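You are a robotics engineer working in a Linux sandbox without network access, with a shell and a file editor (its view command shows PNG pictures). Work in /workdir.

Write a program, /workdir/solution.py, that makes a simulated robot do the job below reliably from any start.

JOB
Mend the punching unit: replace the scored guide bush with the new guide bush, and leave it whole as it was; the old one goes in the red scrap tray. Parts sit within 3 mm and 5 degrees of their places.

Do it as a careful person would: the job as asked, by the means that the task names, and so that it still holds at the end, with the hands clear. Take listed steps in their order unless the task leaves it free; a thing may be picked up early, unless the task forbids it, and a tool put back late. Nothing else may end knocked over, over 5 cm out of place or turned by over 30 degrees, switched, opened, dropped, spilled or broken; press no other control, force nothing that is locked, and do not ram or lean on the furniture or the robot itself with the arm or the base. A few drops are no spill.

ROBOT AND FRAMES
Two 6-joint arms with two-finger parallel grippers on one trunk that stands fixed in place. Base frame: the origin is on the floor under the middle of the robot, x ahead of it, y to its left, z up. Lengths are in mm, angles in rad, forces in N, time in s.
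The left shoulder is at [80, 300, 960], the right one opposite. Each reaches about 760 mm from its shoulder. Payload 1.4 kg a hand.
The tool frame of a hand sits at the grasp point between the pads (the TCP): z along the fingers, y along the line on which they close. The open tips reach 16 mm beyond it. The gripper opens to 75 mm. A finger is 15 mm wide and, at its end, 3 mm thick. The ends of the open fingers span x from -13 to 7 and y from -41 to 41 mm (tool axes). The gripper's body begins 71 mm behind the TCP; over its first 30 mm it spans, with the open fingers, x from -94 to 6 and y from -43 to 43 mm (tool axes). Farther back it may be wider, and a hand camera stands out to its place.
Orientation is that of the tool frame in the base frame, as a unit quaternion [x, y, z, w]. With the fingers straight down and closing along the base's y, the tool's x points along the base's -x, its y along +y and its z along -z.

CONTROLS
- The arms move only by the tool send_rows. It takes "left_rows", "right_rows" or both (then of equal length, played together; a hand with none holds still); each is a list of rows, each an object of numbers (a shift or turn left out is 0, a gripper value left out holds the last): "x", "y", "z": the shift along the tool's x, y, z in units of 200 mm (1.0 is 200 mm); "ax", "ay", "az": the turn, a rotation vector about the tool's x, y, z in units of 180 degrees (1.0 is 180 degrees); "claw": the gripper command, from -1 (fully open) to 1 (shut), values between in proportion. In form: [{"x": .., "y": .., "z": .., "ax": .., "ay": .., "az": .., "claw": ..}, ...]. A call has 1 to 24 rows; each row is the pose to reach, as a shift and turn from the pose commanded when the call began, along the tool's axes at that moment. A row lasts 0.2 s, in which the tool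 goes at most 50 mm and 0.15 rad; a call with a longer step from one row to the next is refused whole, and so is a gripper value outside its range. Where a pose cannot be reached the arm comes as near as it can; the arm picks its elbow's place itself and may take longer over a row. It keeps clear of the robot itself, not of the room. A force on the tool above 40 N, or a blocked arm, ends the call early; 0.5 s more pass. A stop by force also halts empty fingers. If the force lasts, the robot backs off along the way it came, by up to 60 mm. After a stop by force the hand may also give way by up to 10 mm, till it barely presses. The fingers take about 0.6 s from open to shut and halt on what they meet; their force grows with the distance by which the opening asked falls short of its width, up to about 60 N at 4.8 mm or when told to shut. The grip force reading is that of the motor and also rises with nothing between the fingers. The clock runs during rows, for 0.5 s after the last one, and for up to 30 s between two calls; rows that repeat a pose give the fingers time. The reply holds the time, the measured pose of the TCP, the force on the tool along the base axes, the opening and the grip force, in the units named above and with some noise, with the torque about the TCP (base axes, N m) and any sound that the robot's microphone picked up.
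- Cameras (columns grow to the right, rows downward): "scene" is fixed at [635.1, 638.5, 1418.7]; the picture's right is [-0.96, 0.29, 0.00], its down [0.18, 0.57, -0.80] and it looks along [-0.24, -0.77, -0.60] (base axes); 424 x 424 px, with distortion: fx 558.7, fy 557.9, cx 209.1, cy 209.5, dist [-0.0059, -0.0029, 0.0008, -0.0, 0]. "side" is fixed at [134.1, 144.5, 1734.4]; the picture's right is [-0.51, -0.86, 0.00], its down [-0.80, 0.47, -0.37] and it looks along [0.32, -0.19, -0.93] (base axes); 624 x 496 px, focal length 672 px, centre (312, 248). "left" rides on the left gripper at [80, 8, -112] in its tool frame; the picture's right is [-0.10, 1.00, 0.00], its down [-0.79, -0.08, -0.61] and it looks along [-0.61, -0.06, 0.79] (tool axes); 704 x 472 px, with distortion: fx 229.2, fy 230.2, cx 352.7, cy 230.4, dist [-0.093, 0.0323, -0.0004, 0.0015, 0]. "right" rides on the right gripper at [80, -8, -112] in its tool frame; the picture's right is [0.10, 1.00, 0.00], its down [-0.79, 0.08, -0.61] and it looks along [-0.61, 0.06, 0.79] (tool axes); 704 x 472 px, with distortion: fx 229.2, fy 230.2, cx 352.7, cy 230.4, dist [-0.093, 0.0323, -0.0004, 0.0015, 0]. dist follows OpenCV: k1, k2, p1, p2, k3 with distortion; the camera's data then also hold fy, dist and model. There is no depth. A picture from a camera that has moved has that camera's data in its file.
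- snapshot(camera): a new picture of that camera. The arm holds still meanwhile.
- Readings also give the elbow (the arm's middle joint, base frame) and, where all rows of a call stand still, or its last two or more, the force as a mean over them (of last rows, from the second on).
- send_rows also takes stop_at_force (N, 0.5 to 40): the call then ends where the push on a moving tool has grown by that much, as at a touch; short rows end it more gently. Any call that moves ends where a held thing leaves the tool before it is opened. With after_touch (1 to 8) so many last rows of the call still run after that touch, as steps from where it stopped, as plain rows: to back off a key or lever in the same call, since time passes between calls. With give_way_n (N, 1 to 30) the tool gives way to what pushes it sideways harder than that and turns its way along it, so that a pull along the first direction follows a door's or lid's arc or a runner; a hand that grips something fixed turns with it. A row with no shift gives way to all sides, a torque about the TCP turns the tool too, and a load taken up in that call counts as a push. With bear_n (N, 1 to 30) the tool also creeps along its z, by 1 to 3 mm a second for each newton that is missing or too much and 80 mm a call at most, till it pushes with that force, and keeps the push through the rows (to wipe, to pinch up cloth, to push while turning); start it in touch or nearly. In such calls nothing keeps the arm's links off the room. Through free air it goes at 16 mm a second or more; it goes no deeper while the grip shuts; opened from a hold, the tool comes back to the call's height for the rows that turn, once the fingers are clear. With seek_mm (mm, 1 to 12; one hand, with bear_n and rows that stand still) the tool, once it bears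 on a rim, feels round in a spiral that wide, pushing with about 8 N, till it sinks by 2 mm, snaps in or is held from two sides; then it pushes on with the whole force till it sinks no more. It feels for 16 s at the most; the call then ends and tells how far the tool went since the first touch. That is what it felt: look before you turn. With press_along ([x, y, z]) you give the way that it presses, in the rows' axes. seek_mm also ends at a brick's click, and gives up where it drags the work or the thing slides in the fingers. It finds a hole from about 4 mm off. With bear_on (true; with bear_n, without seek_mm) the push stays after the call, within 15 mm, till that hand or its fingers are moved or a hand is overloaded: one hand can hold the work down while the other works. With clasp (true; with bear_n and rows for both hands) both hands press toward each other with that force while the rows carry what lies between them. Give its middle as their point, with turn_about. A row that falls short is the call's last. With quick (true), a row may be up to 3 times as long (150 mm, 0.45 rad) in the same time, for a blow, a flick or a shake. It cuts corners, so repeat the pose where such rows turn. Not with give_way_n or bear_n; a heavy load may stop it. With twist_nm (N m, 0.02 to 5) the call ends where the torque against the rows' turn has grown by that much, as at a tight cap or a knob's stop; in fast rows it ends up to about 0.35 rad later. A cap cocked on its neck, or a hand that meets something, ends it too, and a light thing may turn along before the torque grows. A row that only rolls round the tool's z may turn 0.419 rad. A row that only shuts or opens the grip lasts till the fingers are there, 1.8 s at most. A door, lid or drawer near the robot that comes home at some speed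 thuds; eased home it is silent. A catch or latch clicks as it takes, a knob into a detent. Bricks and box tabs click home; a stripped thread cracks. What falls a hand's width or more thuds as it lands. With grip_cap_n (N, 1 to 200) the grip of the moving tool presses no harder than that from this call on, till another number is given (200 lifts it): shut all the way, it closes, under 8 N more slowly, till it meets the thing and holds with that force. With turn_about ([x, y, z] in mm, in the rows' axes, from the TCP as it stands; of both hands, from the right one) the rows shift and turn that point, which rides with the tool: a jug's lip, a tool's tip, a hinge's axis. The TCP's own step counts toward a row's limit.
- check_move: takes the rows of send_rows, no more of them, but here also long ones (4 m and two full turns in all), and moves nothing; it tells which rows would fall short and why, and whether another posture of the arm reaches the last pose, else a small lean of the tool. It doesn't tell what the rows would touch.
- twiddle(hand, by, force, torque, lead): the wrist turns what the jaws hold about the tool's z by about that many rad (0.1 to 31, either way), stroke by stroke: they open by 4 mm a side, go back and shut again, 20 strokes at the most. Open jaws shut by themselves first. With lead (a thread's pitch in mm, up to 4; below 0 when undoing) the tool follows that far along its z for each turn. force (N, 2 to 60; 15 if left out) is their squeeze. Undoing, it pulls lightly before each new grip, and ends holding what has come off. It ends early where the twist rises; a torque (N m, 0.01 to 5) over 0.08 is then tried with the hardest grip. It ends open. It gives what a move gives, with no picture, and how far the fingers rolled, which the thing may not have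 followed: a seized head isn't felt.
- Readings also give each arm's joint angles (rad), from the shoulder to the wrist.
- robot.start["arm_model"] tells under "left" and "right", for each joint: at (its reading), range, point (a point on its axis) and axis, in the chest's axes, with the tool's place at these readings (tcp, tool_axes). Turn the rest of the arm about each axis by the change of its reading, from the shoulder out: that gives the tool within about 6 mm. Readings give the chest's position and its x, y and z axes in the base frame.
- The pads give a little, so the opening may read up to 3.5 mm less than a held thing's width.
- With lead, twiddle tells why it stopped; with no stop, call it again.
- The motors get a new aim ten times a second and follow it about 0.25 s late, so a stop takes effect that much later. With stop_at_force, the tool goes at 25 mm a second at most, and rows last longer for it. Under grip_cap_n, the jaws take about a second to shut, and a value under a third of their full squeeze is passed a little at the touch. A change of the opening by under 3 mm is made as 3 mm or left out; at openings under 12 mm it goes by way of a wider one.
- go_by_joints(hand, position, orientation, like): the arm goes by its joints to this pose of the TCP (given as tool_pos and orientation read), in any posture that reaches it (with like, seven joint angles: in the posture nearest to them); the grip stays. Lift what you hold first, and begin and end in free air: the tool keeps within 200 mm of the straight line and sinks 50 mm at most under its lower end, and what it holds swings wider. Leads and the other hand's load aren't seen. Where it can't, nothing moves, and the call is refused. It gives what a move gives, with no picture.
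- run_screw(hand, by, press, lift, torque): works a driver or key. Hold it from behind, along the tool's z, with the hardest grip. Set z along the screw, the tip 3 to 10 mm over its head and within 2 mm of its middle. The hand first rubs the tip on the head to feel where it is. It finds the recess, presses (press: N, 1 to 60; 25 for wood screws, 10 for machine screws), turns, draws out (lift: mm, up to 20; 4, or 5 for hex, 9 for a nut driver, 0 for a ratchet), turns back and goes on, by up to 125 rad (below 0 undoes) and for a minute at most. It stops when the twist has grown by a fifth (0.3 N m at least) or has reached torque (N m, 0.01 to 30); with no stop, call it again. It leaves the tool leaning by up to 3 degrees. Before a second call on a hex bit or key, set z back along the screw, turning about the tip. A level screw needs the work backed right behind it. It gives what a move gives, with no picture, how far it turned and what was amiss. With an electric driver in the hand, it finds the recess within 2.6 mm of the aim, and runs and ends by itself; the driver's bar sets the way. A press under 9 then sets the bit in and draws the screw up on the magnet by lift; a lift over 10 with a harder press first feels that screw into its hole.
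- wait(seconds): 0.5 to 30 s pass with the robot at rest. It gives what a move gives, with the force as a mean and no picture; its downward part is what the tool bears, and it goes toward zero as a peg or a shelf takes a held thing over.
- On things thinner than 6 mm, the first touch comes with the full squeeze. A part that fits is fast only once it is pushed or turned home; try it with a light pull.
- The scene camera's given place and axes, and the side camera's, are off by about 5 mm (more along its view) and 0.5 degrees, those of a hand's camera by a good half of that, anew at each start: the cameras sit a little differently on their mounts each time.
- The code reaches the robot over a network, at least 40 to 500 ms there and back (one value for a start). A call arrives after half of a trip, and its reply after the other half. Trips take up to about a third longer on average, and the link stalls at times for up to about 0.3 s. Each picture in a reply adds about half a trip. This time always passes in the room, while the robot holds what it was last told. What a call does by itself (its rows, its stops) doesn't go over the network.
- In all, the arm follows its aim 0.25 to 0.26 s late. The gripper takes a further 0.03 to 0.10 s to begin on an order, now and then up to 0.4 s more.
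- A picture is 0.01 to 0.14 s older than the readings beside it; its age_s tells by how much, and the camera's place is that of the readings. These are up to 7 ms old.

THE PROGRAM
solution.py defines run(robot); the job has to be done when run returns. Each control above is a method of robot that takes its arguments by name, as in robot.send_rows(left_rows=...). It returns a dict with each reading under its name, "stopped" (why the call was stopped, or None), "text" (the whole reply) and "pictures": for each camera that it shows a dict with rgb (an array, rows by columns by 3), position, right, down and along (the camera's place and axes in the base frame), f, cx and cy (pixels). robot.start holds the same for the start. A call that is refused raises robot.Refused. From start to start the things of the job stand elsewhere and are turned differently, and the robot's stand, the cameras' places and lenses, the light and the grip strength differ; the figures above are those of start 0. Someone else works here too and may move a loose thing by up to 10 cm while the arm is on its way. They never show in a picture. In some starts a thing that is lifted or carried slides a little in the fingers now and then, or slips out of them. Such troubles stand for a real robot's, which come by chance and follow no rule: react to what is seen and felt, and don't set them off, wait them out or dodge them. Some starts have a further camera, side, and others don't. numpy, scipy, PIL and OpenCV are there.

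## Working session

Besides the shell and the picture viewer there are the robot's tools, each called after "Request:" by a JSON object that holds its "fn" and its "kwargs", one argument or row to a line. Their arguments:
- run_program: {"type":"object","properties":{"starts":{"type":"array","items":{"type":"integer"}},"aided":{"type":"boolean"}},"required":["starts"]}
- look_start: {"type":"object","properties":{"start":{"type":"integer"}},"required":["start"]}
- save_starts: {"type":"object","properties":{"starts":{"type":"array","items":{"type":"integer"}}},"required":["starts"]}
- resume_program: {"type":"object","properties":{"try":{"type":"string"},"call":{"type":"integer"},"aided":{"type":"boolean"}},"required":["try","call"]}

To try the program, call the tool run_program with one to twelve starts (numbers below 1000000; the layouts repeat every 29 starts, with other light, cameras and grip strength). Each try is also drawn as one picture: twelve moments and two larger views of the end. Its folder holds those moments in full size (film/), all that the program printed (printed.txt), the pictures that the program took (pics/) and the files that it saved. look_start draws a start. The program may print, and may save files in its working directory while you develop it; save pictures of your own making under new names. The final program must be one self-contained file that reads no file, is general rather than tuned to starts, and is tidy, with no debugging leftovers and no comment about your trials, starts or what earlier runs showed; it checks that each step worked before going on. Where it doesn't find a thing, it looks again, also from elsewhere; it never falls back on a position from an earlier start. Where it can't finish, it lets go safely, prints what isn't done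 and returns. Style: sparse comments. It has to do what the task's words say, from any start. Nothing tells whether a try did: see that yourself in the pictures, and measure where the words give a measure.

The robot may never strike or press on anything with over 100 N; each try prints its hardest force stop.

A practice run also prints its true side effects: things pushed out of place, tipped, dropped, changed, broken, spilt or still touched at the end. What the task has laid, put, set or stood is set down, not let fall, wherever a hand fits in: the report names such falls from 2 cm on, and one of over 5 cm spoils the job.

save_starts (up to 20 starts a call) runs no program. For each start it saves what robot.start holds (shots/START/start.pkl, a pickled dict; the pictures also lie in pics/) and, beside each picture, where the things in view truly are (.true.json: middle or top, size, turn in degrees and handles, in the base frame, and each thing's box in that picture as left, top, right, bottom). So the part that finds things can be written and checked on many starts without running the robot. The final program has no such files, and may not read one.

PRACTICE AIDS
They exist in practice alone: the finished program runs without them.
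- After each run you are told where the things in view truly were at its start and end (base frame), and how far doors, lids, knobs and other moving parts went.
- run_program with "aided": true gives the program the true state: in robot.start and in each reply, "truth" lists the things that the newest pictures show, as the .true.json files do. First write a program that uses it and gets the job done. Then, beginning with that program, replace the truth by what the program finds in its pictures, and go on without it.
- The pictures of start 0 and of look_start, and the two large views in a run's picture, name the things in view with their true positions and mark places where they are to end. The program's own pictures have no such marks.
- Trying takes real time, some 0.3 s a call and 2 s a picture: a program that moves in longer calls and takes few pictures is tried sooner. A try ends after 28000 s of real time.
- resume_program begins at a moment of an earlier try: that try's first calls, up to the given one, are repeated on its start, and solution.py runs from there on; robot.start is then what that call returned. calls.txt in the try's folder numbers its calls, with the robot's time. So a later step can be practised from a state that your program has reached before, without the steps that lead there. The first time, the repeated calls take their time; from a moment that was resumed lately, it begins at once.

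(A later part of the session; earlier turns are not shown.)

```bash
cd /workdir && wc -l dev/p*.py && cat dev/p1_core.py dev/p2_shapes.py
```

```text
  267 dev/p1_core.py
  295 dev/p2_shapes.py
  303 dev/p3_hand.py
  570 dev/p4_job.py
   10 dev/peck.py
    6 dev/pics.py
 1451 total
from itertools import islice, product
import pickle, sys  #D

import cv2
import numpy as np
from scipy.spatial.transform import Rotation

X, Y, Z = np.eye(3)
I3 = np.eye(3)
rad = np.radians


def vec(*v):
    return np.array(v, float)


def norm(v):
    return np.linalg.norm(v, axis=-1)


def unit(v):
    return v / (norm(v)[..., None] + 1e-12)


def rot(v):
    return cv2.Rodrigues(np.asarray(v, float))[0]


def rotvec(R):
    return Rotation.from_matrix(R).as_rotvec()


def turn(a):
    return rot(Z * a)


def lean(yaw, pitch):
    """Tool axes with the fingers down, swung forward by pitch and heading along yaw."""
    return turn(yaw) @ rot(-Y * pitch) @ np.diag([-1.0, 1.0, -1.0])


def bearing(v):
    return np.arctan2(v[1], v[0])


def spread(shift, angle):
    return np.diag(np.r_[np.broadcast_to(shift, 3), rad(np.broadcast_to(angle, 3))] ** 2)


class Trouble(Exception):
    pass


class Astray(Trouble):
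    """A part is not where it was thought to be."""


class Picture:
    def __init__(self, pic):
        self.img = pic["rgb"].astype(np.float32)
        self.R = Rotation.from_matrix(np.column_stack([pic["right"], pic["down"], pic["along"]])).as_matrix()
        self.t = np.array(pic["position"], float)
        self.f = vec(pic["f"], pic.get("fy", pic["f"]))
        self.c = vec(pic["cx"], pic["cy"])
        self.dist = np.array(pic.get("dist", np.zeros(5)), float)
        self.blurred = {}

    def slopes(self, blur):
        if blur not in self.blurred:
            soft = cv2.GaussianBlur(np.log(self.img + 12), (0, 0), blur)
            self.blurred[blur] = [cv2.Sobel(soft, -1, *d) * blur / 4 for d in ((1, 0), (0, 1))]
        return self.blurred[blur]

    def project(self, P):
        Q = (P - self.t) @ self.R
        z = np.maximum(Q[..., 2], 1.0)
        x, y = Q[..., 0] / z, Q[..., 1] / z
        r = np.minimum(x * x + y * y, 9.0)
        k1, k2, p1, p2, k3 = self.dist
        g = 1 + r * (k1 + r * (k2 + r * k3))
        uv = np.stack([x * g + 2 * p1 * x * y + p2 * (r + 2 * x * x), y * g + p1 * (r + 2 * y * y) + 2 * p2 * x * y], -1)
        return np.clip(uv * self.f + self.c, -3000, 3000)

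    def rays(self, uv):
        K = np.array([[self.f[0], 0, self.c[0]], [0, self.f[1], self.c[1]], [0, 0, 1]])
        xy = cv2.undistortPoints(np.asarray(uv, float).reshape(-1, 1, 2), K, self.dist).reshape(-1, 2)
        return np.c_[xy, np.ones(len(xy))] @ self.R.T

    def on_level(self, uv, z):
        d = self.rays(uv)
        return self.t + d * ((z - self.t[2]) / np.minimum(d[:, 2], -1e-3))[:, None]

    def inside(self, uv, margin=5):
        h, w = self.img.shape[:2]
        return (uv[..., 0] > margin) & (uv[..., 0] < w - 1 - margin) & (uv[..., 1] > margin) & (uv[..., 1] < h - 1 - margin)


def sample(img, uv):
    flat = uv.reshape(-1, 2).astype(np.float32)
    grid = np.resize(flat, (len(flat) // 1024 + 1, 1024, 2))
    out = cv2.remap(img, grid, None, cv2.INTER_LINEAR, borderMode=cv2.BORDER_REPLICATE)
    return out.reshape((-1,) + img.shape[2:])[:len(flat)].reshape(uv.shape[:-1] + img.shape[2:])


# An outline has one row per point: place, tangent, way inward, colour gained inward, 1 for a thin line.
ANY, GREEN, RED = vec(0, 0, 0), vec(-1, 1, 0), vec(1, -1, 0)
DARK, YELLOW = -vec(0.3, 0.3, 0.3), vec(0, 1, -1)


def marks(P, T, D, colour, thin=0):
    cols = [np.broadcast_to(np.asarray(a, float), P.shape) for a in (P, T, D, colour)]
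    return np.hstack(cols + [np.full((len(P), 1), float(thin))])


def line(a, b, inward, colour, thin=0, step=3.0, trim=2.0):
    a, b = vec(*a), vec(*b)
    length = norm(b - a)
    s = np.linspace(trim, length - trim, max(2, int(length / step)))
    return marks(a + s[:, None] * unit(b - a), unit(b - a), inward, colour, thin)


def normals(pic, edges, R, p):
    P = edges[:, :3] @ R.T + p
    uv = pic.project(P)
    along = unit(pic.project(P + 0.2 * edges[:, 3:6] @ R.T) - uv)
    n = along[:, ::-1] * (1, -1)
    n *= np.sign((n * (pic.project(P + 0.2 * edges[:, 6:9] @ R.T) - uv)).sum(1))[:, None]
    return P, uv, n


def find_edges(pic, edges, uv, n, reach):
    """Offset along the normal, and weight, of the picture's edge that best suits each point."""
    s = np.arange(-reach - 1.5, reach + 1.6, 0.5)
    at = uv[:, None] + np.arange(s[0] - 2.5, s[-1] + 2.6, 0.5)[:, None] * n[:, None]
    side = (n[:, ::-1] * (1, -1))[:, None]
    row = sum(sample(pic.img, at + k * side) for k in (-1.2, 0, 1.2)) / 3
    colour = edges[:, None, 9:12]

    def response(row):
        step = row[:, 7:-3] + row[:, 6:-4] - row[:, 4:-6] - row[:, 3:-7]
        groove = row[:, 10:] + row[:, :-10] - 2 * row[:, 5:-5]
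        change = np.where(edges[:, 12, None, None] > 0, groove, step)
        return np.where(norm(colour) > 0, (change * colour).sum(2), 0.4 * norm(change))

    e = 3 * response(row) / (row[:, 7:-3].mean(2) + row[:, 3:-7].mean(2) + row.mean((1, 2))[:, None] + 30)
    peaks = e[:, 3:-3] * (e[:, 3:-3] >= e[:, 2:-4]) * (e[:, 3:-3] >= e[:, 4:-2])
    i, k = np.arange(len(uv)), (peaks * (1 - 0.5 * (s[3:-3] / reach) ** 2)).argmax(1)
    weight = np.clip(peaks[i, k] / 0.25, 0, 1) * (peaks[i, k] > 0.06)
    # Blur shifts an edge toward its dark side, except in linear light.
    e = response((row / 255) ** 2.2)
    k = k + 1 + e[i[:, None], k[:, None] + np.arange(1, 6)].argmax(1)
    a, b, c = e[i, k - 1], e[i, k], e[i, k + 1]
    return s[k] + 0.5 * np.clip((a - c) / (2 * np.minimum(a - 2 * b + c, -1e-9)), -0.5, 0.5), weight


def fit_pose(pic, outline, R, p, cov, pivot=None, hidden=None, reaches=(5, 3, 2, 2), start=None):
    """Pulls a body's outline onto the picture's edges. cov is the doubt in its shift and its turn about pivot."""
    pivot = p if pivot is None else pivot
    prior = np.linalg.inv(cov)
    x = np.zeros(6) if start is None else start.copy()

    def pose(x):
        Q = rot(x[3:])
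        return Q @ R, pivot + Q @ (p - pivot) + x[:3]

    info, share, count = prior, 0.0, 0
    for reach in reaches:
        R1, p1 = pose(x)
        edges = outline(R1.T @ (pic.t - p1))
        P, uv, n = normals(pic, edges, R1, p1)
        seen = pic.inside(uv) if hidden is None else pic.inside(uv) & ~hidden(P)
        if seen.sum() < 8:
            return Fit(*pose(x), x, cov, 0.0, 0)
        edges, uv, n = edges[seen], uv[seen], n[seen]
        offset, weight = find_edges(pic, edges, uv, n, reach)
        goal = uv + n * offset[:, None]

        def miss(x):
            R2, p2 = pose(x)
            return ((pic.project(edges[:, :3] @ R2.T + p2) - goal) * n).sum(1)

        for _ in range(3):
            r = miss(x)
            J = np.column_stack([(miss(x + h) - r) / h.sum() for h in np.diag([1e-2] * 3 + [1e-4] * 3)])
            w = weight / (1 + (r / max(0.5, reach / 4)) ** 2) / 0.7 ** 2
            info = J.T @ (J * w[:, None]) + prior
            x = x - np.linalg.solve(info, J.T @ (w * r) + prior @ x)
        good = (weight > 0) & (np.abs(miss(x)) < 0.9)
        share, count = good.mean(), int(good.sum())
    return Fit(*pose(x), x, np.linalg.inv(info), share, count)


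class Fit:
    def __init__(self, R, p, x, cov, share, count):
        self.R, self.p, self.x, self.cov, self.share, self.count = R, p, x, cov, share, count


def sweep(pic, outline, spots, turns=(I3,), blur=1.0, hidden=None):
    """Scores the outline at each spot and in each turn; yields (score, R, p), best first and well apart."""
    gx, gy = pic.slopes(blur)
    spots = spots[pic.inside(pic.project(spots), -20)]
    scores = np.zeros((len(spots), len(turns)))
    tiles = np.unique(np.floor((spots - spots.min(0, initial=np.inf)) / 45), axis=0, return_inverse=True)[1].ravel()
    for tile in np.unique(tiles):
        these = tiles == tile
        middle = spots[these].mean(0)
        for k, R in enumerate(turns):
            edges = outline((pic.t - middle) @ R)
            edges = edges[edges[:, 12] == 0]
            edges = edges[::len(edges) // 70 + 1]
            P, _, n = normals(pic, edges, R, middle)
            uv = pic.project(P + (spots[these] - middle)[:, None])
            a, b = sample(gx, uv), sample(gy, uv)
            across, along = a * n[:, :1] + b * n[:, 1:], a * n[:, 1:] - b * n[:, :1]
            colour, u, v = edges[:, 9:12], (across ** 2).sum(2), (along ** 2).sum(2)
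            gain = (across * colour).sum(2)
            score = np.where(norm(colour) > 0, gain / np.sqrt(gain ** 2 + (along * colour).sum(2) ** 2 + 0.05 ** 2),
                             (u - v) / (u + v + 0.07 ** 2))
            seen = pic.inside(uv, 2) if hidden is None else pic.inside(uv, 2) & ~hidden(P)
            scores[these, k] = (score * seen).sum(1) / np.maximum(seen.sum(1), 0.65 * len(edges))
    while scores.size and scores.max() > 0:
        i, k = np.unravel_index(scores.argmax(), scores.shape)
        yield scores[i, k], turns[k], spots[i]
        scores[np.ix_(norm(spots - spots[i]) < 20, [np.trace(R.T @ turns[k]) > 2.8 for R in turns])] = 0


def yaws(step, span=360):
    return [turn(a) for a in rad(np.arange(0, span, step))]


def grid(centre, reach, step):
    x, y = (np.arange(-r, r + 0.1, step) for r in np.broadcast_to(reach, 2))
    return centre + np.stack(np.meshgrid(x, y, [0.0]), -1).reshape(-1, 3)


class Arm:
    def __init__(self, model, chest):
        keep = [i for i, a in enumerate(model["axis"]) if norm(vec(*a)) > 0.5]
        self.keep = keep
        self.q0 = vec(*model["at"])[keep]
        self.limits = np.array(model["range"])[keep]
        self.points = np.array(model["point"])[keep] + chest
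        self.axes = unit(np.array(model["axis"])[keep])
        self.tcp = vec(*model["tcp"]) + chest
        self.R0 = Rotation.from_matrix(np.array(model["tool_axes"]).T).as_matrix()

    def forward(self, q):
        R, t, points, axes = I3, np.zeros(3), [], []
        for point, axis, a in zip(self.points, self.axes, q - self.q0):
            points.append(R @ point + t)
            axes.append(R @ axis)
            Q = rot(axis * a)
            t, R = t + R @ (point - Q @ point), R @ Q
        p = R @ self.tcp + t
        return p, R @ self.R0, np.vstack([np.cross(axes, p - np.array(points)).T, np.array(axes).T])

    def inverse(self, p, R, q):
        scale = vec(1, 1, 1, 200, 200, 200)
        for _ in range(40):
            p1, R1, J = self.forward(q)
            e = np.r_[p - p1, rotvec(R @ R1.T)] * scale
            if norm(e) < 0.01:
                break
            J = J * scale[:, None]
            dq = np.linalg.solve(J.T @ J + 4 * np.eye(6), J.T @ e)
            q = np.clip(q + dq * min(1, 0.4 / np.abs(dq).max()), self.limits[:, 0], self.limits[:, 1])
        return q, norm(e)


def finger_outline(gap):
    out = []
    for s in (-1, 1):
        tip, end, corner, front, kink, heel = ((x, s * (gap / 2 + u), z) for x, u, z in (
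            (6.4, 0, 13.8), (6.4, 2.5, 13.8), (-6.5, 0, 14.1), (-33.6, 0, -25), (6.5, 7.3, -12.7), (6.3, 22.1, -48)))
        out += [line(tip, end, -Z, DARK, step=0.8, trim=0.7), line(tip, corner, s * Y, DARK, step=4, trim=3),
                line(corner, front, s * Y, DARK), line(end, kink, -s * Y, DARK), line(kink, heel, -s * Y, DARK)]
    return np.vstack(out)


def circle(z, r, colour=ANY, x=0.0):
    a = np.linspace(0, 2 * np.pi, int(4 * r), endpoint=False)
    out = np.c_[np.cos(a), np.sin(a), 0 * a]
    return marks(r * out + vec(x, 0, z), np.cross(Z, out), -out, colour)


def behind_cylinder(eye, P, low, high, r):
    d = eye - P
    ends = (vec(low, high)[:, None] - P[:, 2]) / np.where(np.abs(d[:, 2]) < 1e-6, 1e-6, d[:, 2])
    first, last = np.maximum(ends.min(0), 0), np.minimum(ends.max(0), 1)
    s = np.clip(-(P[:, :2] * d[:, :2]).sum(1) / ((d[:, :2] ** 2).sum(1) + 1e-9), first, last)
    return (first < last) & (norm(P[:, :2] + s[:, None] * d[:, :2]) < r)


def behind_box(eye, P, low, high):
    d = np.where(np.abs(eye - P) < 1e-6, 1e-6, eye - P)
    a, b = (low - P) / d, (high - P) / d
    return np.maximum(np.minimum(a, b).max(1), 0) < np.minimum(np.maximum(a, b).min(1), 1)


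class Round:
    """A turned part along z: cylinders (low, high, radius, colour or None if not drawn) and bores (z, radius).
    level is the fingertips' height on it when it stands, lying its tilt in degrees when it lies."""

    def __init__(self, steps, bores=(), level=0.0, lying=90.0):
        self.steps, self.level, self.lying = steps, level, rad(lying)
        self.high = max(step[1] for step in steps)
        low, high, self.radius, _ = max(steps, key=lambda step: step[2])
        self.waist = (low + high) / 2
        self.drawn = [step for step in steps if step[3] is not None]
        self.rims = np.vstack([circle(z, r) for low, high, r, _ in self.drawn for z in (low, high)[high - low < 3:]]
                              + [circle(z, r, DARK) for z, r in bores])
        self.hull = np.array([r * R[0] + z * Z for low, high, r, _ in steps
                              for z in np.linspace(low, high, 2 + int((high - low) / 20)) for R in yaws(45)])

    def hides(self, eye, P, grow=-0.1):
        return np.any([behind_cylinder(eye, P, low - grow, high + grow, r + grow) for low, high, r, _ in self.steps], 0)

    def aside(self, P, R):
        axis = R[:2, 2]
        s = np.clip(P[..., :2] @ axis / (axis @ axis + 1e-9), 0, self.high)
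        return norm(P[..., :2] - s[..., None] * axis) - self.radius

    def outline(self, eye):
        out = [self.rims]
        for low, high, r, colour in self.drawn:
            if high - low > 3 and norm(eye[:2]) > r:
                for s in (-1, 1):
                    way = turn(s * np.arccos(r / norm(eye[:2]))) @ unit(eye * (1, 1, 0))
                    out.append(line(r * way + low * Z, r * way + high * Z, -way, colour, step=1.8, trim=1.2))
        out = np.vstack(out)
        return out[~self.hides(eye, out[:, :3])]


class Box:
    """An upright box standing on z = 0, with further marks on its top."""

    def __init__(self, x, y, high, colour=ANY, top=()):
        self.hull = np.array([(x[0], y[0], 0), (x[1], y[1], high)], float)
        self.high, self.colour, self.top = high, colour, list(top)

    def hides(self, eye, P, grow=-0.1):
        return behind_box(eye, P, self.hull[0] - grow, self.hull[1] + grow)

    def aside(self, P, R):
        d = np.maximum(self.hull[0] - P @ R, P @ R - self.hull[1])[..., :2]
        return norm(np.maximum(d, 0)) + np.minimum(d.max(-1), 0)

    def outline(self, eye):
        (x0, y0, _), (x1, y1, h) = self.hull
        ring = [vec(x0, y0, 0), vec(x1, y0, 0), vec(x1, y1, 0), vec(x0, y1, 0)]
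        sides = [(a, b, np.cross(Z, unit(b - a))) for a, b in zip(ring, ring[1:] + ring[:1])]
        facing = [(eye - a) @ inward < 0 for a, _, inward in sides]
        out = list(self.top)
        for i, (a, b, inward) in enumerate(sides):
            out.append(line(a + h * Z, b + h * Z, inward, ANY if facing[i] else self.colour))
            if facing[i]:
                out.append(line(a, b, Z, self.colour))
            if facing[i] != facing[i - 1]:
                out.append(line(a, a + h * Z, b - a if facing[i] else inward, self.colour))
        return np.vstack(out)


class Thing:
    """A shape and its place; p is None while the place is unknown. A part has its home in the unit."""

    def __init__(self, name, shape, home=None):
        self.name, self.shape, self.whole, self.home, self.R, self.p = name, shape, shape, home, I3, None

    def hides(self, eye, P):
        return self.shape.hides((eye - self.p) @ self.R, (P - self.p) @ self.R, 1.5) & (self.shape is not TRAY)

    def aside(self, P):
        return self.shape.aside(P - self.p, self.R)

    def top(self):
        return self.p[2] + (self.shape.hull @ self.R[2]).max()

    def gap_to(self, P):
        side, above = self.aside(P), P[:, 2] - self.top()
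        if self.shape is TRAY:
            side = np.abs(side + 2) - 2
        return np.where((side > 0) & (above > 0), np.hypot(side, above), np.maximum(side, above))

    def upright(self):
        return self.R[2, 2] > 0.97

    def waist(self):
        return self.p + self.shape.waist * self.R[:, 2]


def punch_shape(collar):
    return Round([(0.8, collar, 4.95, ANY), (collar, collar + 10, 16.8, ANY), (collar + 10, 90, 4.95, ANY),
                  (90, 101.7, 11, DARK), (101.7, 103.7, 9.4, DARK)], level=collar + 1.5, lying=88)


def bush_shape(colour):
    return Round([(0, 3, 11, None), (3, 38.7, 12, colour), (38.7, 48, 17.7, colour), (48, 55, 7.6, None)], [(55, 5.5)], 40, 80.5)


# The unit's own frame is the world: origin on the bench under the punch, y from the nose to the back, z up.
TOP, NOSE, BACK, HALF = 82.0, -25.8, 136.8, 26.0
BENCH, TRAY_FLOOR = 740.0, 4.0
FRAME = Box((-HALF, HALF), (NOSE, BACK), TOP)
HOLE = circle(30, 5.9, DARK)
BLOCK = Box((-95.7, 28.3), (-26, 26), 30, ANY, [HOLE, circle(30, 12.65, DARK, -65.7)])
TRAY = Box((-65, 65), (-50, 50), 28, RED)
OLD_BUSH, NEW_BUSH = bush_shape(ANY), bush_shape(YELLOW)
SPRING = Round([(0, 1.2, 15, None), (1.2, 34, 15.75, RED)], [(0, 8.4), (34, 8.4)], 10)
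PUNCH = punch_shape(80)
BARE_PUNCH = Round([(0.8, 90, 4.95, ANY), (90, 101.7, 11, DARK), (101.7, 103.7, 9.4, DARK)], lying=84)
HEAD = Round([(0, 11.7, 10.85, DARK), (11.7, 13.7, 9.4, DARK)])
COLLAR = Round([(0, 10, 16.7, ANY), (10, 22, 4.95, ANY), (22, 66, 5, None), (66, 104, 11, None)], level=2)
STACK = Round([(82, 92, 18, ANY), (92, 126, 15.8, RED), (126, 136, 17, ANY), (136, 150, 11, DARK)])


def frame_outline(eye):
    s = 1.0 if eye[0] > 0 else -1.0
    far, rim, face = -s * 24.9, s * 25.25, s * HALF
    out = [line((rim, NOSE, 81.25), (rim, BACK, 81.25), Z, GREEN, 1)]
    if eye[2] > TOP + 10:
        out.append(line((far, NOSE, TOP), (far, BACK, TOP), s * X, GREEN))
    for y, inward, ledges in ((NOSE, Y, (TOP, 50, 28.4)), (BACK, -Y, (TOP,))):
        if (y - eye[1]) * inward[1] > 15:
            out += [line((far, y, z), (-far, y, z), -Z, ANY) for z in ledges]
            out += [line((-s * 24.6, y, low), (-s * 24.6, y, high), s * X, GREEN) for low, high in ((1, 26), (52, 80))]
        elif (y - eye[1]) * inward[1] < 0 and eye[2] > TOP + 10:
            out.append(line((far, y, TOP), (-far, y, TOP), inward, GREEN))
    if abs(eye[0]) > HALF + 15:
        out += [line((face, 135.5, 1), (face, 135.5, 80.5), -Y, GREEN), line((face, -24.4, 0.8), (face, 135.5, 0.8), Z, GREEN),
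                line((face, -24.5, 52), (face, -24.5, 80.5), Y, GREEN), line((face, -24.3, 1), (face, -24.3, 26), Y, GREEN),
                line((rim, NOSE, 27.7), (rim, 66, 27.7), Z, GREEN, 1)]
        if s < 0:
            out += [line((face, 66, 24), (face, 122, 24), -Z, -DARK), line((face, 66, 4.3), (face, 66, 24), Y, -DARK),
                    line((face, 121.9, 4.3), (face, 121.9, 24), -Y, -DARK)]
    return np.vstack(out)


def seek_frame(pic, hidden, reach=56):
    """Rough shift and turn of the frame's outline that best fits the green in the picture."""
    soft = cv2.GaussianBlur(pic.img, (0, 0), 1)
    green = np.clip((soft[..., 1] - soft[..., 0]) / (soft.sum(2) + 20) * 10, 0, 1)
    green = cv2.GaussianBlur(green, (0, 0), 2)
    edges = frame_outline(pic.t)
    edges = edges[(edges[:, 12] == 0) & (edges[:, 10] == 1) & ~hidden(edges[:, :3])]
    middle = vec(0, 55, 50)
    sight = unit(middle - pic.t)
    shifts = np.mgrid[-reach:reach + 1:2, -reach:reach + 1:2].reshape(2, -1).T
    found = []
    for roll in rad([-8, -4, 0, 4, 8]):
        for depth in (-24, -12, 0, 12, 24):
            R = rot(sight * roll)
            p = middle - R @ middle + sight * depth
            _, uv, n = normals(pic, edges, R, p)
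            at = uv + shifts[:, None]
            score = (sample(green, at + 3 * n) - sample(green, at - 3 * n)).mean(1)
            centre = pic.project(middle) + shifts[score.argmax()]
            swing = rot(np.cross(sight, unit(pic.rays(centre)[0])))
            found.append((score.max(), swing @ R, pic.t + swing @ (p - pic.t)))
    return [f[1:] for f in sorted(found, key=lambda f: -f[0])[:4]]


def unit_outline(eye):
    frame, stack = frame_outline(eye), STACK.outline(eye)
    return np.vstack([frame[~STACK.hides(eye, frame[:, :3])], stack[np.abs(stack[:, 5]) > 0.5]])


def seek_unit(pic, hidden):
    """The unit's best fit anywhere on the bench, for a picture placed in the base frame."""
    soft = cv2.GaussianBlur(pic.img, (0, 0), 2)
    green = (soft[..., 1] - np.maximum(soft[..., 0], soft[..., 2])) / (soft.sum(2) + 20)
    spots = grid(vec(450, 0, BENCH), (400, 750), 8)
    uv = pic.project(spots + 60 * Z)
    spots = spots[pic.inside(uv) & (sample(cv2.dilate(green, np.ones((9, 9))), uv) > 0.02)]
    fits = []
    for score, R, p in islice(sweep(pic, unit_outline, spots, yaws(10), 2.5, hidden), 5):
        fit = fit_pose(pic, frame_outline, R, p, spread(15, 4), p + R @ vec(0, 55, 50),
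                       lambda P: hidden(P) | STACK.hides((pic.t - p) @ R, (P - p) @ R, 2), (8, 6, 4, 3, 2))
        fit.score = score  #D
        if score > 0.55 and fit.share > 0.78 and fit.count > 120:
            fits.append(fit)
    return max(fits, key=lambda f: f.count * f.share, default=None)


def tint(pic, spots, r, z, hue):
    """How much more of a hue there is in a ring at each spot than round about it."""
    inner, outer = (np.log(sample(pic.img, pic.project(spots[..., None, :] + ring[::len(ring) // 16, :3])) + 8) @ hue
                    for ring in (circle(z, r), circle(0, 2 * r + 30)))
    return inner.mean(-1) - np.median(outer, -1)


def seek(pic, shape, centre, reach, hidden, R=I3):
    """The best fit within reach of centre and on its level, or None. A turned part keeps the tilt of R."""
    blur = max(1.0, 300 / norm(centre - pic.t))
    if shape is BLOCK:
        holes = islice(sweep(pic, lambda eye: HOLE, grid(centre, reach, 2), blur=0.8 * blur, hidden=hidden), 8)
        found = [c for _, _, p in holes for c in islice(sweep(pic, shape.outline, p[None], yaws(4), 1.2 * blur, hidden), 1)]
        least = 0.56
    elif shape is TRAY:
        spots = grid(centre, reach, 6)
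        spots = spots[tint(pic, spots, 32, 15, RED) > 0.2]
        found, least = list(islice(sweep(pic, shape.outline, spots, yaws(6, 180), 2 * blur, hidden), 2)), 0.6
    else:
        spots = grid(centre, reach, 3 if reach > 30 else 1.5)
        if shape is NEW_BUSH and reach > 30:
            spots = spots[tint(pic, spots, 13, 48, YELLOW) > 0.15]
        found, least = list(islice(sweep(pic, shape.outline, spots, [R], blur, hidden), 2)), 0.42
    for score, R, p in sorted(found, key=lambda c: -c[0])[:2]:
        fit = fit_pose(pic, shape.outline, R, p, spread((4, 4, 0.01), (0.01, 0.01, 3)), None, hidden, (4, 3, 2, 2))
        pic.log['notes'].append(('seek', round(score, 2), round(fit.share, 2), fit.count, fit.p.round(1)))  #D
        if score > least and fit.share > (0.3 if shape is TRAY else 0.45):
            return fit
    return None


def resting(pic, shape, tilts, spots, ground, hidden, count=1):
    """The best matches (score, R, p) of a turned part that rests with its middle over the spots, in any of these tilts."""
    blur, found = max(1.0, 350 / norm(spots.mean(0) - pic.t)), []
    for tilt in tilts:
        for R in yaws(360 / (1 + int(24 * np.sin(tilt)))):
            R = R @ rot(Y * tilt)
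            middle = R[:, 2] * shape.high / 2
            hull = shape.hull @ R.T - middle
            z = (ground(spots[:, None] + hull) - hull[:, 2]).max(1)
            found += islice(sweep(pic, shape.outline, np.c_[spots[:, :2], z] - middle, [R], blur, hidden), count)
    return sorted(found, key=lambda c: -c[0])


def seek_fallen(pic, shape, middle, ground, holes, hidden):
    """The best fit of a turned part that stands, lies or leans near middle, or stands at one of the places in holes; or None."""
    spots = grid(middle * (1, 1, 0), 39, 3)
    found = resting(pic, shape, (0, shape.lying), spots, ground, hidden)[:4] + list(islice(sweep(pic, shape.outline, holes, hidden=hidden), 1))
    leaning = resting(pic, shape, rad([20, 40, 55, 68, 100, 120, 146, 180]), spots, ground, hidden)[:4]
    best = 0, None
    for k, (score, R, p) in enumerate(found + leaning):
        likely = k < len(found)
        cov = spread((3, 3, 0.3), (0.5, 0.5, 5)) if likely else spread((3, 3, 2), 5)
        fit = fit_pose(pic, shape.outline, R, p, cov, p + R[:, 2] * shape.high / 2, hidden, (4, 3, 2, 2))
        pic.log['notes'].append(('any', round(np.degrees(np.arccos(fit.R[2, 2]))), round(score, 2), round(fit.share, 2), fit.count))  #D
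        merit = score + fit.share + 0.15 * likely
        if score > 0.45 and fit.share > 0.5 and merit > best[0]:
            best = merit, fit
    return best[1]


def seek_slid(pic, part, hidden):
    """The best fit of a held part that may have slid down in the fingers or swung about their line."""
    found, waist, jaws = [], part.waist(), pic.axes[:, 1]
    for R in [rot(jaws * a) @ part.R for a in rad(np.arange(-28, 29, 4))]:
        spots = waist - part.shape.waist * R[:, 2] + np.arange(-14, 7, 1.5)[:, None] * Z
        found += islice(sweep(pic, part.shape.outline, spots, [R], hidden=hidden), 1)
    _, R, p = max(found, key=lambda c: c[0], default=(0, part.R, part.p))
    cov = np.zeros((6, 6))
    cov[3:, 3:] = np.outer(jaws, jaws) * rad(3) ** 2
    return fit_pose(pic, part.shape.outline, R, p, cov + spread((1, 1, 2), 0.3), p + part.shape.waist * R[:, 2], hidden, (4, 3, 2, 2))


def slid(pic, shape, R, p, span, hidden=None):
    """How far along its axis from p the shape is seen."""
    spots = p + np.arange(*span, 0.5)[:, None] * R[:, 2]
    score, _, place = next(sweep(pic, shape.outline, spots, [R], 0.8, hidden), (0, R, p))
    pic.log['notes'].append(('along', round(score, 2), round((place - p) @ R[:, 2], 1)))  #D
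    return (place - p) @ R[:, 2] if score > 0.3 else np.inf
```

```bash
cd /workdir && cat dev/p3_hand.py
```

```text
LOG = []  #D
# For each joint: the lag from friction, the least step it makes (rad), and its stiffness (N mm / rad).
PLAY = vec(3, 15, 11, 11, 5, 6) / 1000
COARSE = vec(0, 6, 0, 0, 6, 10) / 1000
STIFF = vec(80, 80, 80, 10, 10, 10) * 1000


def hand_points(gap):
    """Points on the outside of fingers, gripper and camera, in the tool frame."""
    rings = ((16, -4, 3), (6, -13, 5), (-4, -20, 6), (-14, -27, 8), (-25, -34, 13), (-37, -48, 18), (-48, -62, 22), (-60, -78, 22))
    points = [(x, s * (gap / 2 + u), z) for z, front, wide in rings for s in (-1, 1)
              for x, u in ((7, 0), (7, wide), (front, 0), (front, wide / 2), (front / 2, wide))]
    points += [(x, y, z) for x in (7, -25, -60, -94) for y in (-45, -20, 0, 20, 45) for z in (-71, -101)]
    points += [(x, y, z) for x, z in ((35, -100), (62, -95), (85, -88), (103, -103), (105, -125)) for y in (-28, -10, 10, 28)]
    return np.array(points, float)


def behind_hand(eye, P, gap):
    hidden = behind_box(eye, P, vec(-94, -60, -101), vec(10, 60, -58))
    for s in (-1, 1):
        for front, wide, back, tip in ((-8, 6, -14, 16), (-20, 9, -14, 4), (-36, 15, -30, -10), (-62, 22, -60, -24)):
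            y = sorted((s * (gap / 2 - 1), s * (gap / 2 + wide)))
            hidden |= behind_box(eye, P, vec(front, y[0], back), vec(8, y[1], tip))
    return hidden


def between(start, end, step):
    """Poses on the straight way to end."""
    (p0, R0), (p1, R1) = start, end
    twist = rotvec(R1 @ R0.T)
    n = int(max(norm(p1 - p0) / step, norm(twist) / 0.09)) + 1
    return [(p0 + (p1 - p0) * k / n, rot(twist * k / n) @ R0) for k in range(1, n + 1)]


class Hand:
    """One arm. Its readings are tied to the world by an error (shift, turn) and the unit's place (yaw, origin)."""

    def __init__(self, robot, side, things):
        self.robot, self.side, self.things = robot, side, things
        self.arm = Arm(robot.start["arm_model"][side], vec(*robot.start["chest position"]))
        self.shoulder = self.arm.points[0]
        self.take(robot.start)
        self.aim, self.goal, self.lead, self.trim = self.q, self.q, np.zeros(6), np.zeros(6)
        self.state, self.doubt, self.last_look, self.held = np.zeros(10), None, self.p, None
        pic = Picture(robot.start["pictures"][side])
        self.cam_R, self.cam_t = self.R.T @ pic.R, self.R.T @ (pic.t - self.p)
        self.mount, self.mount_looks = Fit(I3, np.zeros(3), np.zeros(6), spread(3.5, 0.3), 0, 0), 0
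        self.calibrate(pic)

    def calibrate(self, pic):
        """Finds how the camera sits on its mount from the open fingers in its picture."""
        pic.R, pic.t = self.cam_R, self.cam_t
        edges, start, reaches = finger_outline(74.85), None, (2, 2)
        if not self.mount_looks:
            light = cv2.GaussianBlur(np.log(pic.img.mean(2) + 10), (0, 0), 1)
            _, _, n = normals(pic, edges, I3, np.zeros(3))
            shifts = np.mgrid[-10:11:2, -10:11, -9:10:3].reshape(3, -1).T
            uv = pic.project(edges[:, :3] + shifts[:, None])
            best = (sample(light, uv - 2 * n) - sample(light, uv + 2 * n)).mean(1).argmax()
            start, reaches = np.r_[shifts[best], 0.0, 0.0, 0.0], (4, 2, 2)
        fit = fit_pose(pic, lambda eye: edges, self.mount.R, self.mount.p, self.mount.cov, None, None, reaches, start)
        if fit.share > 0.7:
            self.mount, self.mount_looks = fit, self.mount_looks + 1
        LOG.append(('mount', self.side, fit.p, rotvec(fit.R), fit.share))  #D

    def take(self, reply):
        self.reply = reply  #D
        self.p = vec(*reply[self.side + "_tool_pos"])
        self.R = Rotation.from_quat(reply[self.side + "_orientation"]).as_matrix()
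        self.q = self.arm.inverse(self.p, self.R, vec(*reply[self.side + "_joint angles"])[self.arm.keep])[0]
        self.gap = reply[self.side + "_finger_gap"]

    def settle(self, place):
        """Starts afresh from a rough place of the unit; what stands beside it stays where it was."""
        W = turn(-place[0])
        for thing in self.things:
            if thing.p is not None and thing is not self.held and FRAME.aside(thing.p, I3) > 0:
                p = W @ (turn(self.state[6]) @ thing.p + self.state[7:] - place[1:])
                thing.R, thing.p = W @ turn(self.state[6]) @ thing.R, vec(*p[:2], thing.p[2])
        self.state = np.r_[np.zeros(6), place]
        self.doubt = np.diag(np.r_[[8.0] * 3, rad([3, 3, 3, 5]), 35, 35, 8] ** 2)

    def swing(self, p):
        return turn(bearing(p - self.shoulder))

    def to_world(self, p, R, state=None):
        e = self.state if state is None else state
        A, W = self.swing(p), turn(-e[6])
        return W @ (p + A @ e[:3] - e[7:]), W @ rot(A @ e[3:6]) @ R

    def to_read(self, p, R):
        e = self.state
        true = turn(e[6]) @ p + e[7:]
        A = self.swing(true - self.swing(true) @ e[:3])
        return true - A @ e[:3], rot(-A @ e[3:6]) @ turn(e[6]) @ R

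    def pose(self):
        return self.to_world(self.p, self.R)

    def heading(self, p):
        return bearing(p - turn(-self.state[6]) @ (self.shoulder - self.state[7:]))

    def reaches(self, p, R):
        q, miss = self.arm.inverse(*self.to_read(p, R), self.q)
        return miss < 1 and q[2] > 0.8 and min((q - self.arm.limits[:, 0]).min(), (self.arm.limits[:, 1] - q).min()) > 0.07

    def eased(self, p, R):
        """The orientation nearest to R, leaning along the arm, in which p can be reached."""
        across = turn(self.heading(p)) @ -Y
        for a in sorted(range(-21, 43, 3), key=abs):
            if self.reaches(p, rot(across * rad(a)) @ R):
                return rot(across * rad(a)) @ R
        raise Trouble("a place is out of the arm's reach")

    def send(self, aims, gap=None):
        """Plays the joints' aims. False if the arm was stopped or fell short."""
        fine = []
        for a, b in zip([self.aim] + aims, aims):
            (p0, R0, _), (p1, R1, _) = self.arm.forward(a), self.arm.forward(b)
            n = int(max(norm(p1 - p0) / 36, norm(rotvec(R1 @ R0.T)) / 0.12)) + 1
            fine += [a + (b - a) * k / n for k in range(1, n + 1)]
        for i in range(0, len(fine), 24):
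            p0, R0, _ = self.arm.forward(self.aim)
            rows = []
            for self.aim in fine[i:i + 24]:
                p, R, _ = self.arm.forward(self.aim)
                rows.append(dict(zip(("x", "y", "z", "ax", "ay", "az"), np.r_[(p - p0) @ R0 / 200, rotvec(R0.T @ R) / np.pi].tolist())))
                if gap is not None:
                    rows[-1]["claw"] = float(1 - gap / 37.5)
            reply = self.robot.send_rows(**{self.side + "_rows": rows})
            self.take(reply)
            LOG.append(('send', self.side, reply, p, R, self.pose(), {}, len(rows), self.trim.copy()))  #D
            stopped = reply["stopped"] or "out of reach" in reply["text"]
            if stopped:
                self.aim = self.goal = self.q
            if self.held and self.gap < self.held.width - 5:
                part = self.held
                part.p, self.held = self.foot(), None
                LOG.append(('drop', part.name, part.p))  #D
                raise Astray(f"the {part.name} slipped out of the fingers")
            if stopped:
                return False
        return True

    def jaws(self, gap):
        return self.send([self.aim] * 3, gap)

    def lever(self, q):
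        """How the joints move the held part's foot, or else the TCP."""
        _, R, J = self.arm.forward(q)
        return J[:3] + np.cross(J[3:].T, R @ self.held.in_p if self.held else np.zeros(3)).T

    def follow(self, poses, gap=None, gain=0.5):
        """Goes through poses, leading each joint by its friction; gain is the share of the miss that later aims make up for."""
        aims = []
        for pose in poses:
            q = self.arm.inverse(*self.to_read(*pose), self.goal)[0]
            self.lead, self.goal = np.clip(self.lead + 3 * (q - self.goal), -PLAY, PLAY), q
            aims.append(q + self.lead + self.trim)
        if not self.send(aims, gap):
            return False
        # Base, elbow and wrist pitch stand in for the other joints, which would jump over small misses.
        miss, J = self.goal - self.q, self.lever(self.q)
        small = np.clip(miss, -COARSE, COARSE)
        miss[[0, 2, 3]] += np.linalg.lstsq(J[:, [0, 2, 3]], J @ small, rcond=0.03)[0]
        self.trim = np.clip(self.trim + gain * (miss - small), -0.035, 0.035)
        return True

    def planned(self):
        return self.to_world(*self.arm.forward(self.goal)[:2])

    def move(self, p, R, step=4.0, gain=0.5):
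        return self.follow(between(self.planned(), (p, R), step), gain=gain)

    def descend(self, p, R):
        """Comes down in short steps until the hand is truly at p's height."""
        for height in (6, 4, 2, 0.5, -1, -2.5, -4):
            if self.pose()[0][2] > p[2] + 1:
                self.move(p + height * Z, R)

    def bear(self, p, R, force, rows=4):
        """Aims beyond a pose by so much that the soft joints push with this force there."""
        self.goal = self.arm.inverse(*self.to_read(p, R), self.goal)[0]
        way = np.linalg.solve(self.arm.forward(self.goal)[2], np.r_[Z * np.sign(force[2]), 0, 0, 0])
        self.lead = np.clip(10 * way, -PLAY, PLAY) * (0, 1, 1, 0, 0, 0)
        aim = self.goal + self.lead + self.trim + self.lever(self.goal).T @ turn(self.state[6]) @ force / STIFF
        return self.send([self.aim + (aim - self.aim) * k / rows for k in range(1, rows + 1)])

    def relax(self):
        self.bear(*self.pose(), np.zeros(3), 2)

    def foot(self):
        p, R = self.pose()
        return p + R @ self.held.in_p

    def upright_pitch(self):
        return np.arctan2(-self.held.in_R[0, 2], -self.held.in_R[2, 2])

    def carry_pose(self, base, heading):
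        """The pose in which the held part stands upright at base."""
        R = lean(heading, self.upright_pitch())
        R = rot(np.cross(R @ self.held.in_R[:, 2], Z)) @ R
        return base - R @ self.held.in_p, R

    def floor(self, p, R, margin=18):
        """The lowest height of the TCP over p at which hand and load stay clear of everything."""
        P = hand_points(self.gap)
        if self.held:
            P = np.vstack([P, self.held.shape.hull @ self.held.in_R.T + self.held.in_p])
        P = P @ R.T + p * (1, 1, 0)
        heights = [-P[:, 2].min()]
        for thing in self.things:
            if thing is not self.held and thing.p is not None:
                heights += list(thing.top() - P[thing.aside(P) < margin, 2])
        return max(heights) + margin

    def travel(self, p, R, gap=None):
        """Goes over everything in the way to p, or to the lowest clear place above it."""
        p0, R0 = self.pose()
        poses = [(p0, R0)] + between((p0, R0), (p, R), 20)
        z = np.array([self.floor(*pose) for pose in poses])
        z = np.array([max(z[max(k - 2, 0):k + 3].max(), pose[0][2]) for k, pose in enumerate(poses)])
        z = np.minimum(np.maximum.accumulate(z), np.maximum.accumulate(z[::-1])[::-1])
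        if z[0] > p0[2] + 6:
            self.rise(z[0] - p0[2])
        places = [vec(*a[:2], h) for (a, _), h in zip(poses, z)] + [vec(*p[:2], max(p[2], self.floor(p, R)))]
        poses = [(a, self.eased(a, A)) for a, (_, A) in zip(places, poses + poses[-1:])][1:]
        if not self.follow([pose for pair in zip([self.pose()] + poses, poses) for pose in between(*pair, 12 if self.held else 30)], gap):
            raise Trouble("the arm was stopped on its way")

    def rise(self, height):
        p, R = self.pose()
        self.move(p + height * Z, self.eased(p + height * Z, R), 8)

    def stand_by(self, swing, pitch):
        """Goes up and back to a post before the shoulder, turned outward by swing."""
        swing *= np.sign(self.shoulder[1])
        post = self.shoulder * (1, 1, 0) + turn(swing) @ vec(230, 0, 1050), lean(swing, pitch)
        up = vec(*self.p[:2], max(self.p[2], 1020)), self.R
        poses = between((self.p, self.R), up, 30) + between(up, post, 30)
        self.follow([self.to_world(*pose) for pose in poses], None if self.held else 75)

    def hider(self, pic, but=None):
        def hidden(P):
            out = behind_hand(pic.eye, (P - pic.tcp) @ pic.axes, self.gap)
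            for thing in self.things:
                if thing is not but and thing.p is not None:
                    out |= thing.hides(pic.t, P)
            return out
        return hidden

    def place(self, pic, state):
        pic.tcp, pic.axes = self.to_world(*pic.read, state)
        pic.R, pic.t = pic.axes @ pic.tilt, pic.tcp + pic.axes @ pic.eye
        if self.held:
            self.held.R, self.held.p = pic.axes @ self.held.in_R, pic.tcp + pic.axes @ self.held.in_p
        return pic.tcp, pic.axes

    def snapshot(self):
        raw = self.robot.snapshot(camera=self.side)
        pic = Picture(raw["pictures"][self.side])
        pic.raw = raw  #D
        R = pic.R @ self.cam_R.T
        pic.read = pic.t - R @ self.cam_t, R
        if self.gap > 74 and self.mount_looks < 5:
            self.calibrate(pic)
        pic.tilt, pic.eye = self.mount.R.T @ self.cam_R, self.mount.R.T @ (self.cam_t - self.mount.p)
        self.place(pic, self.state)
        return pic

    def look(self):
        """A picture, placed in the world by the frame's edges in it."""
        pic = self.snapshot()
        moved, self.last_look = norm(pic.read[0] - self.last_look), pic.read[0]
        self.doubt += np.diag(np.r_[[1.2 + 0.02 * moved] * 3, rad([0.15 + 0.004 * moved] * 3), 0.001, 0.1, 0.1, 0] ** 2)
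        steps = np.diag([1e-2] * 3 + [1e-4] * 4 + [1e-2] * 3)
        near = [self.place(pic, self.state + h) for h in steps]
        tcp, axes = self.place(pic, self.state)
        H = -np.column_stack([np.r_[a - tcp, rotvec(A @ axes.T)] / h.sum() for (a, A), h in zip(near, steps)])
        cov, hidden = H @ self.doubt @ H.T, self.hider(pic, self.things[0])
        fit = fit_pose(pic, frame_outline, I3, np.zeros(3), cov, tcp, hidden, (7, 4, 2, 2))
        if fit.share < 0.88:
            for R, p in seek_frame(pic, hidden):
                start = np.r_[p - tcp + R @ tcp, rotvec(R)]
                other = fit_pose(pic, frame_outline, I3, np.zeros(3), cov, tcp, hidden, (8, 5, 3, 2, 2), start)
                fit = other if other.count > fit.count else fit
        pic.placed = fit.share > 0.62 and fit.count > 30
        if pic.placed:
            gain = self.doubt @ H.T @ np.linalg.inv(cov)
            true_p, true_R = tcp - fit.R.T @ fit.x[:3], fit.R.T @ axes
            for _ in range(3):
                a, A = self.place(pic, self.state)
                self.state = self.state - gain @ np.r_[true_p - a, rotvec(true_R @ A.T)]
            self.doubt = self.doubt - gain @ (cov - fit.cov) @ gain.T
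        self.place(pic, self.state)
        self.note(pic, next(f for f in (sys._getframe(i).f_code.co_name for i in range(1, 6)) if f not in ('look', 'watch', 'view')), fit)  #D
        return pic

    def note(self, pic, tag, fit=None):  #D
        pic.log = dict(R=pic.R, t=pic.t, tcp=pic.tcp, axes=pic.axes, share=fit.share if fit else 0, count=fit.count if fit else 0, state=self.state.copy(), p=pic.read[0], Rr=pic.read[1], gap=self.gap, eye=pic.eye, tilt=pic.tilt, side=self.side, things={t.name: (t.R, t.p) for t in self.things}, steps={t.name: t.shape.steps for t in self.things[3:]}, held=self.held and self.held.name, notes=[])  #D
        LOG.append(('look', tag, pic.raw, self.reply, pic.log))  #D
```

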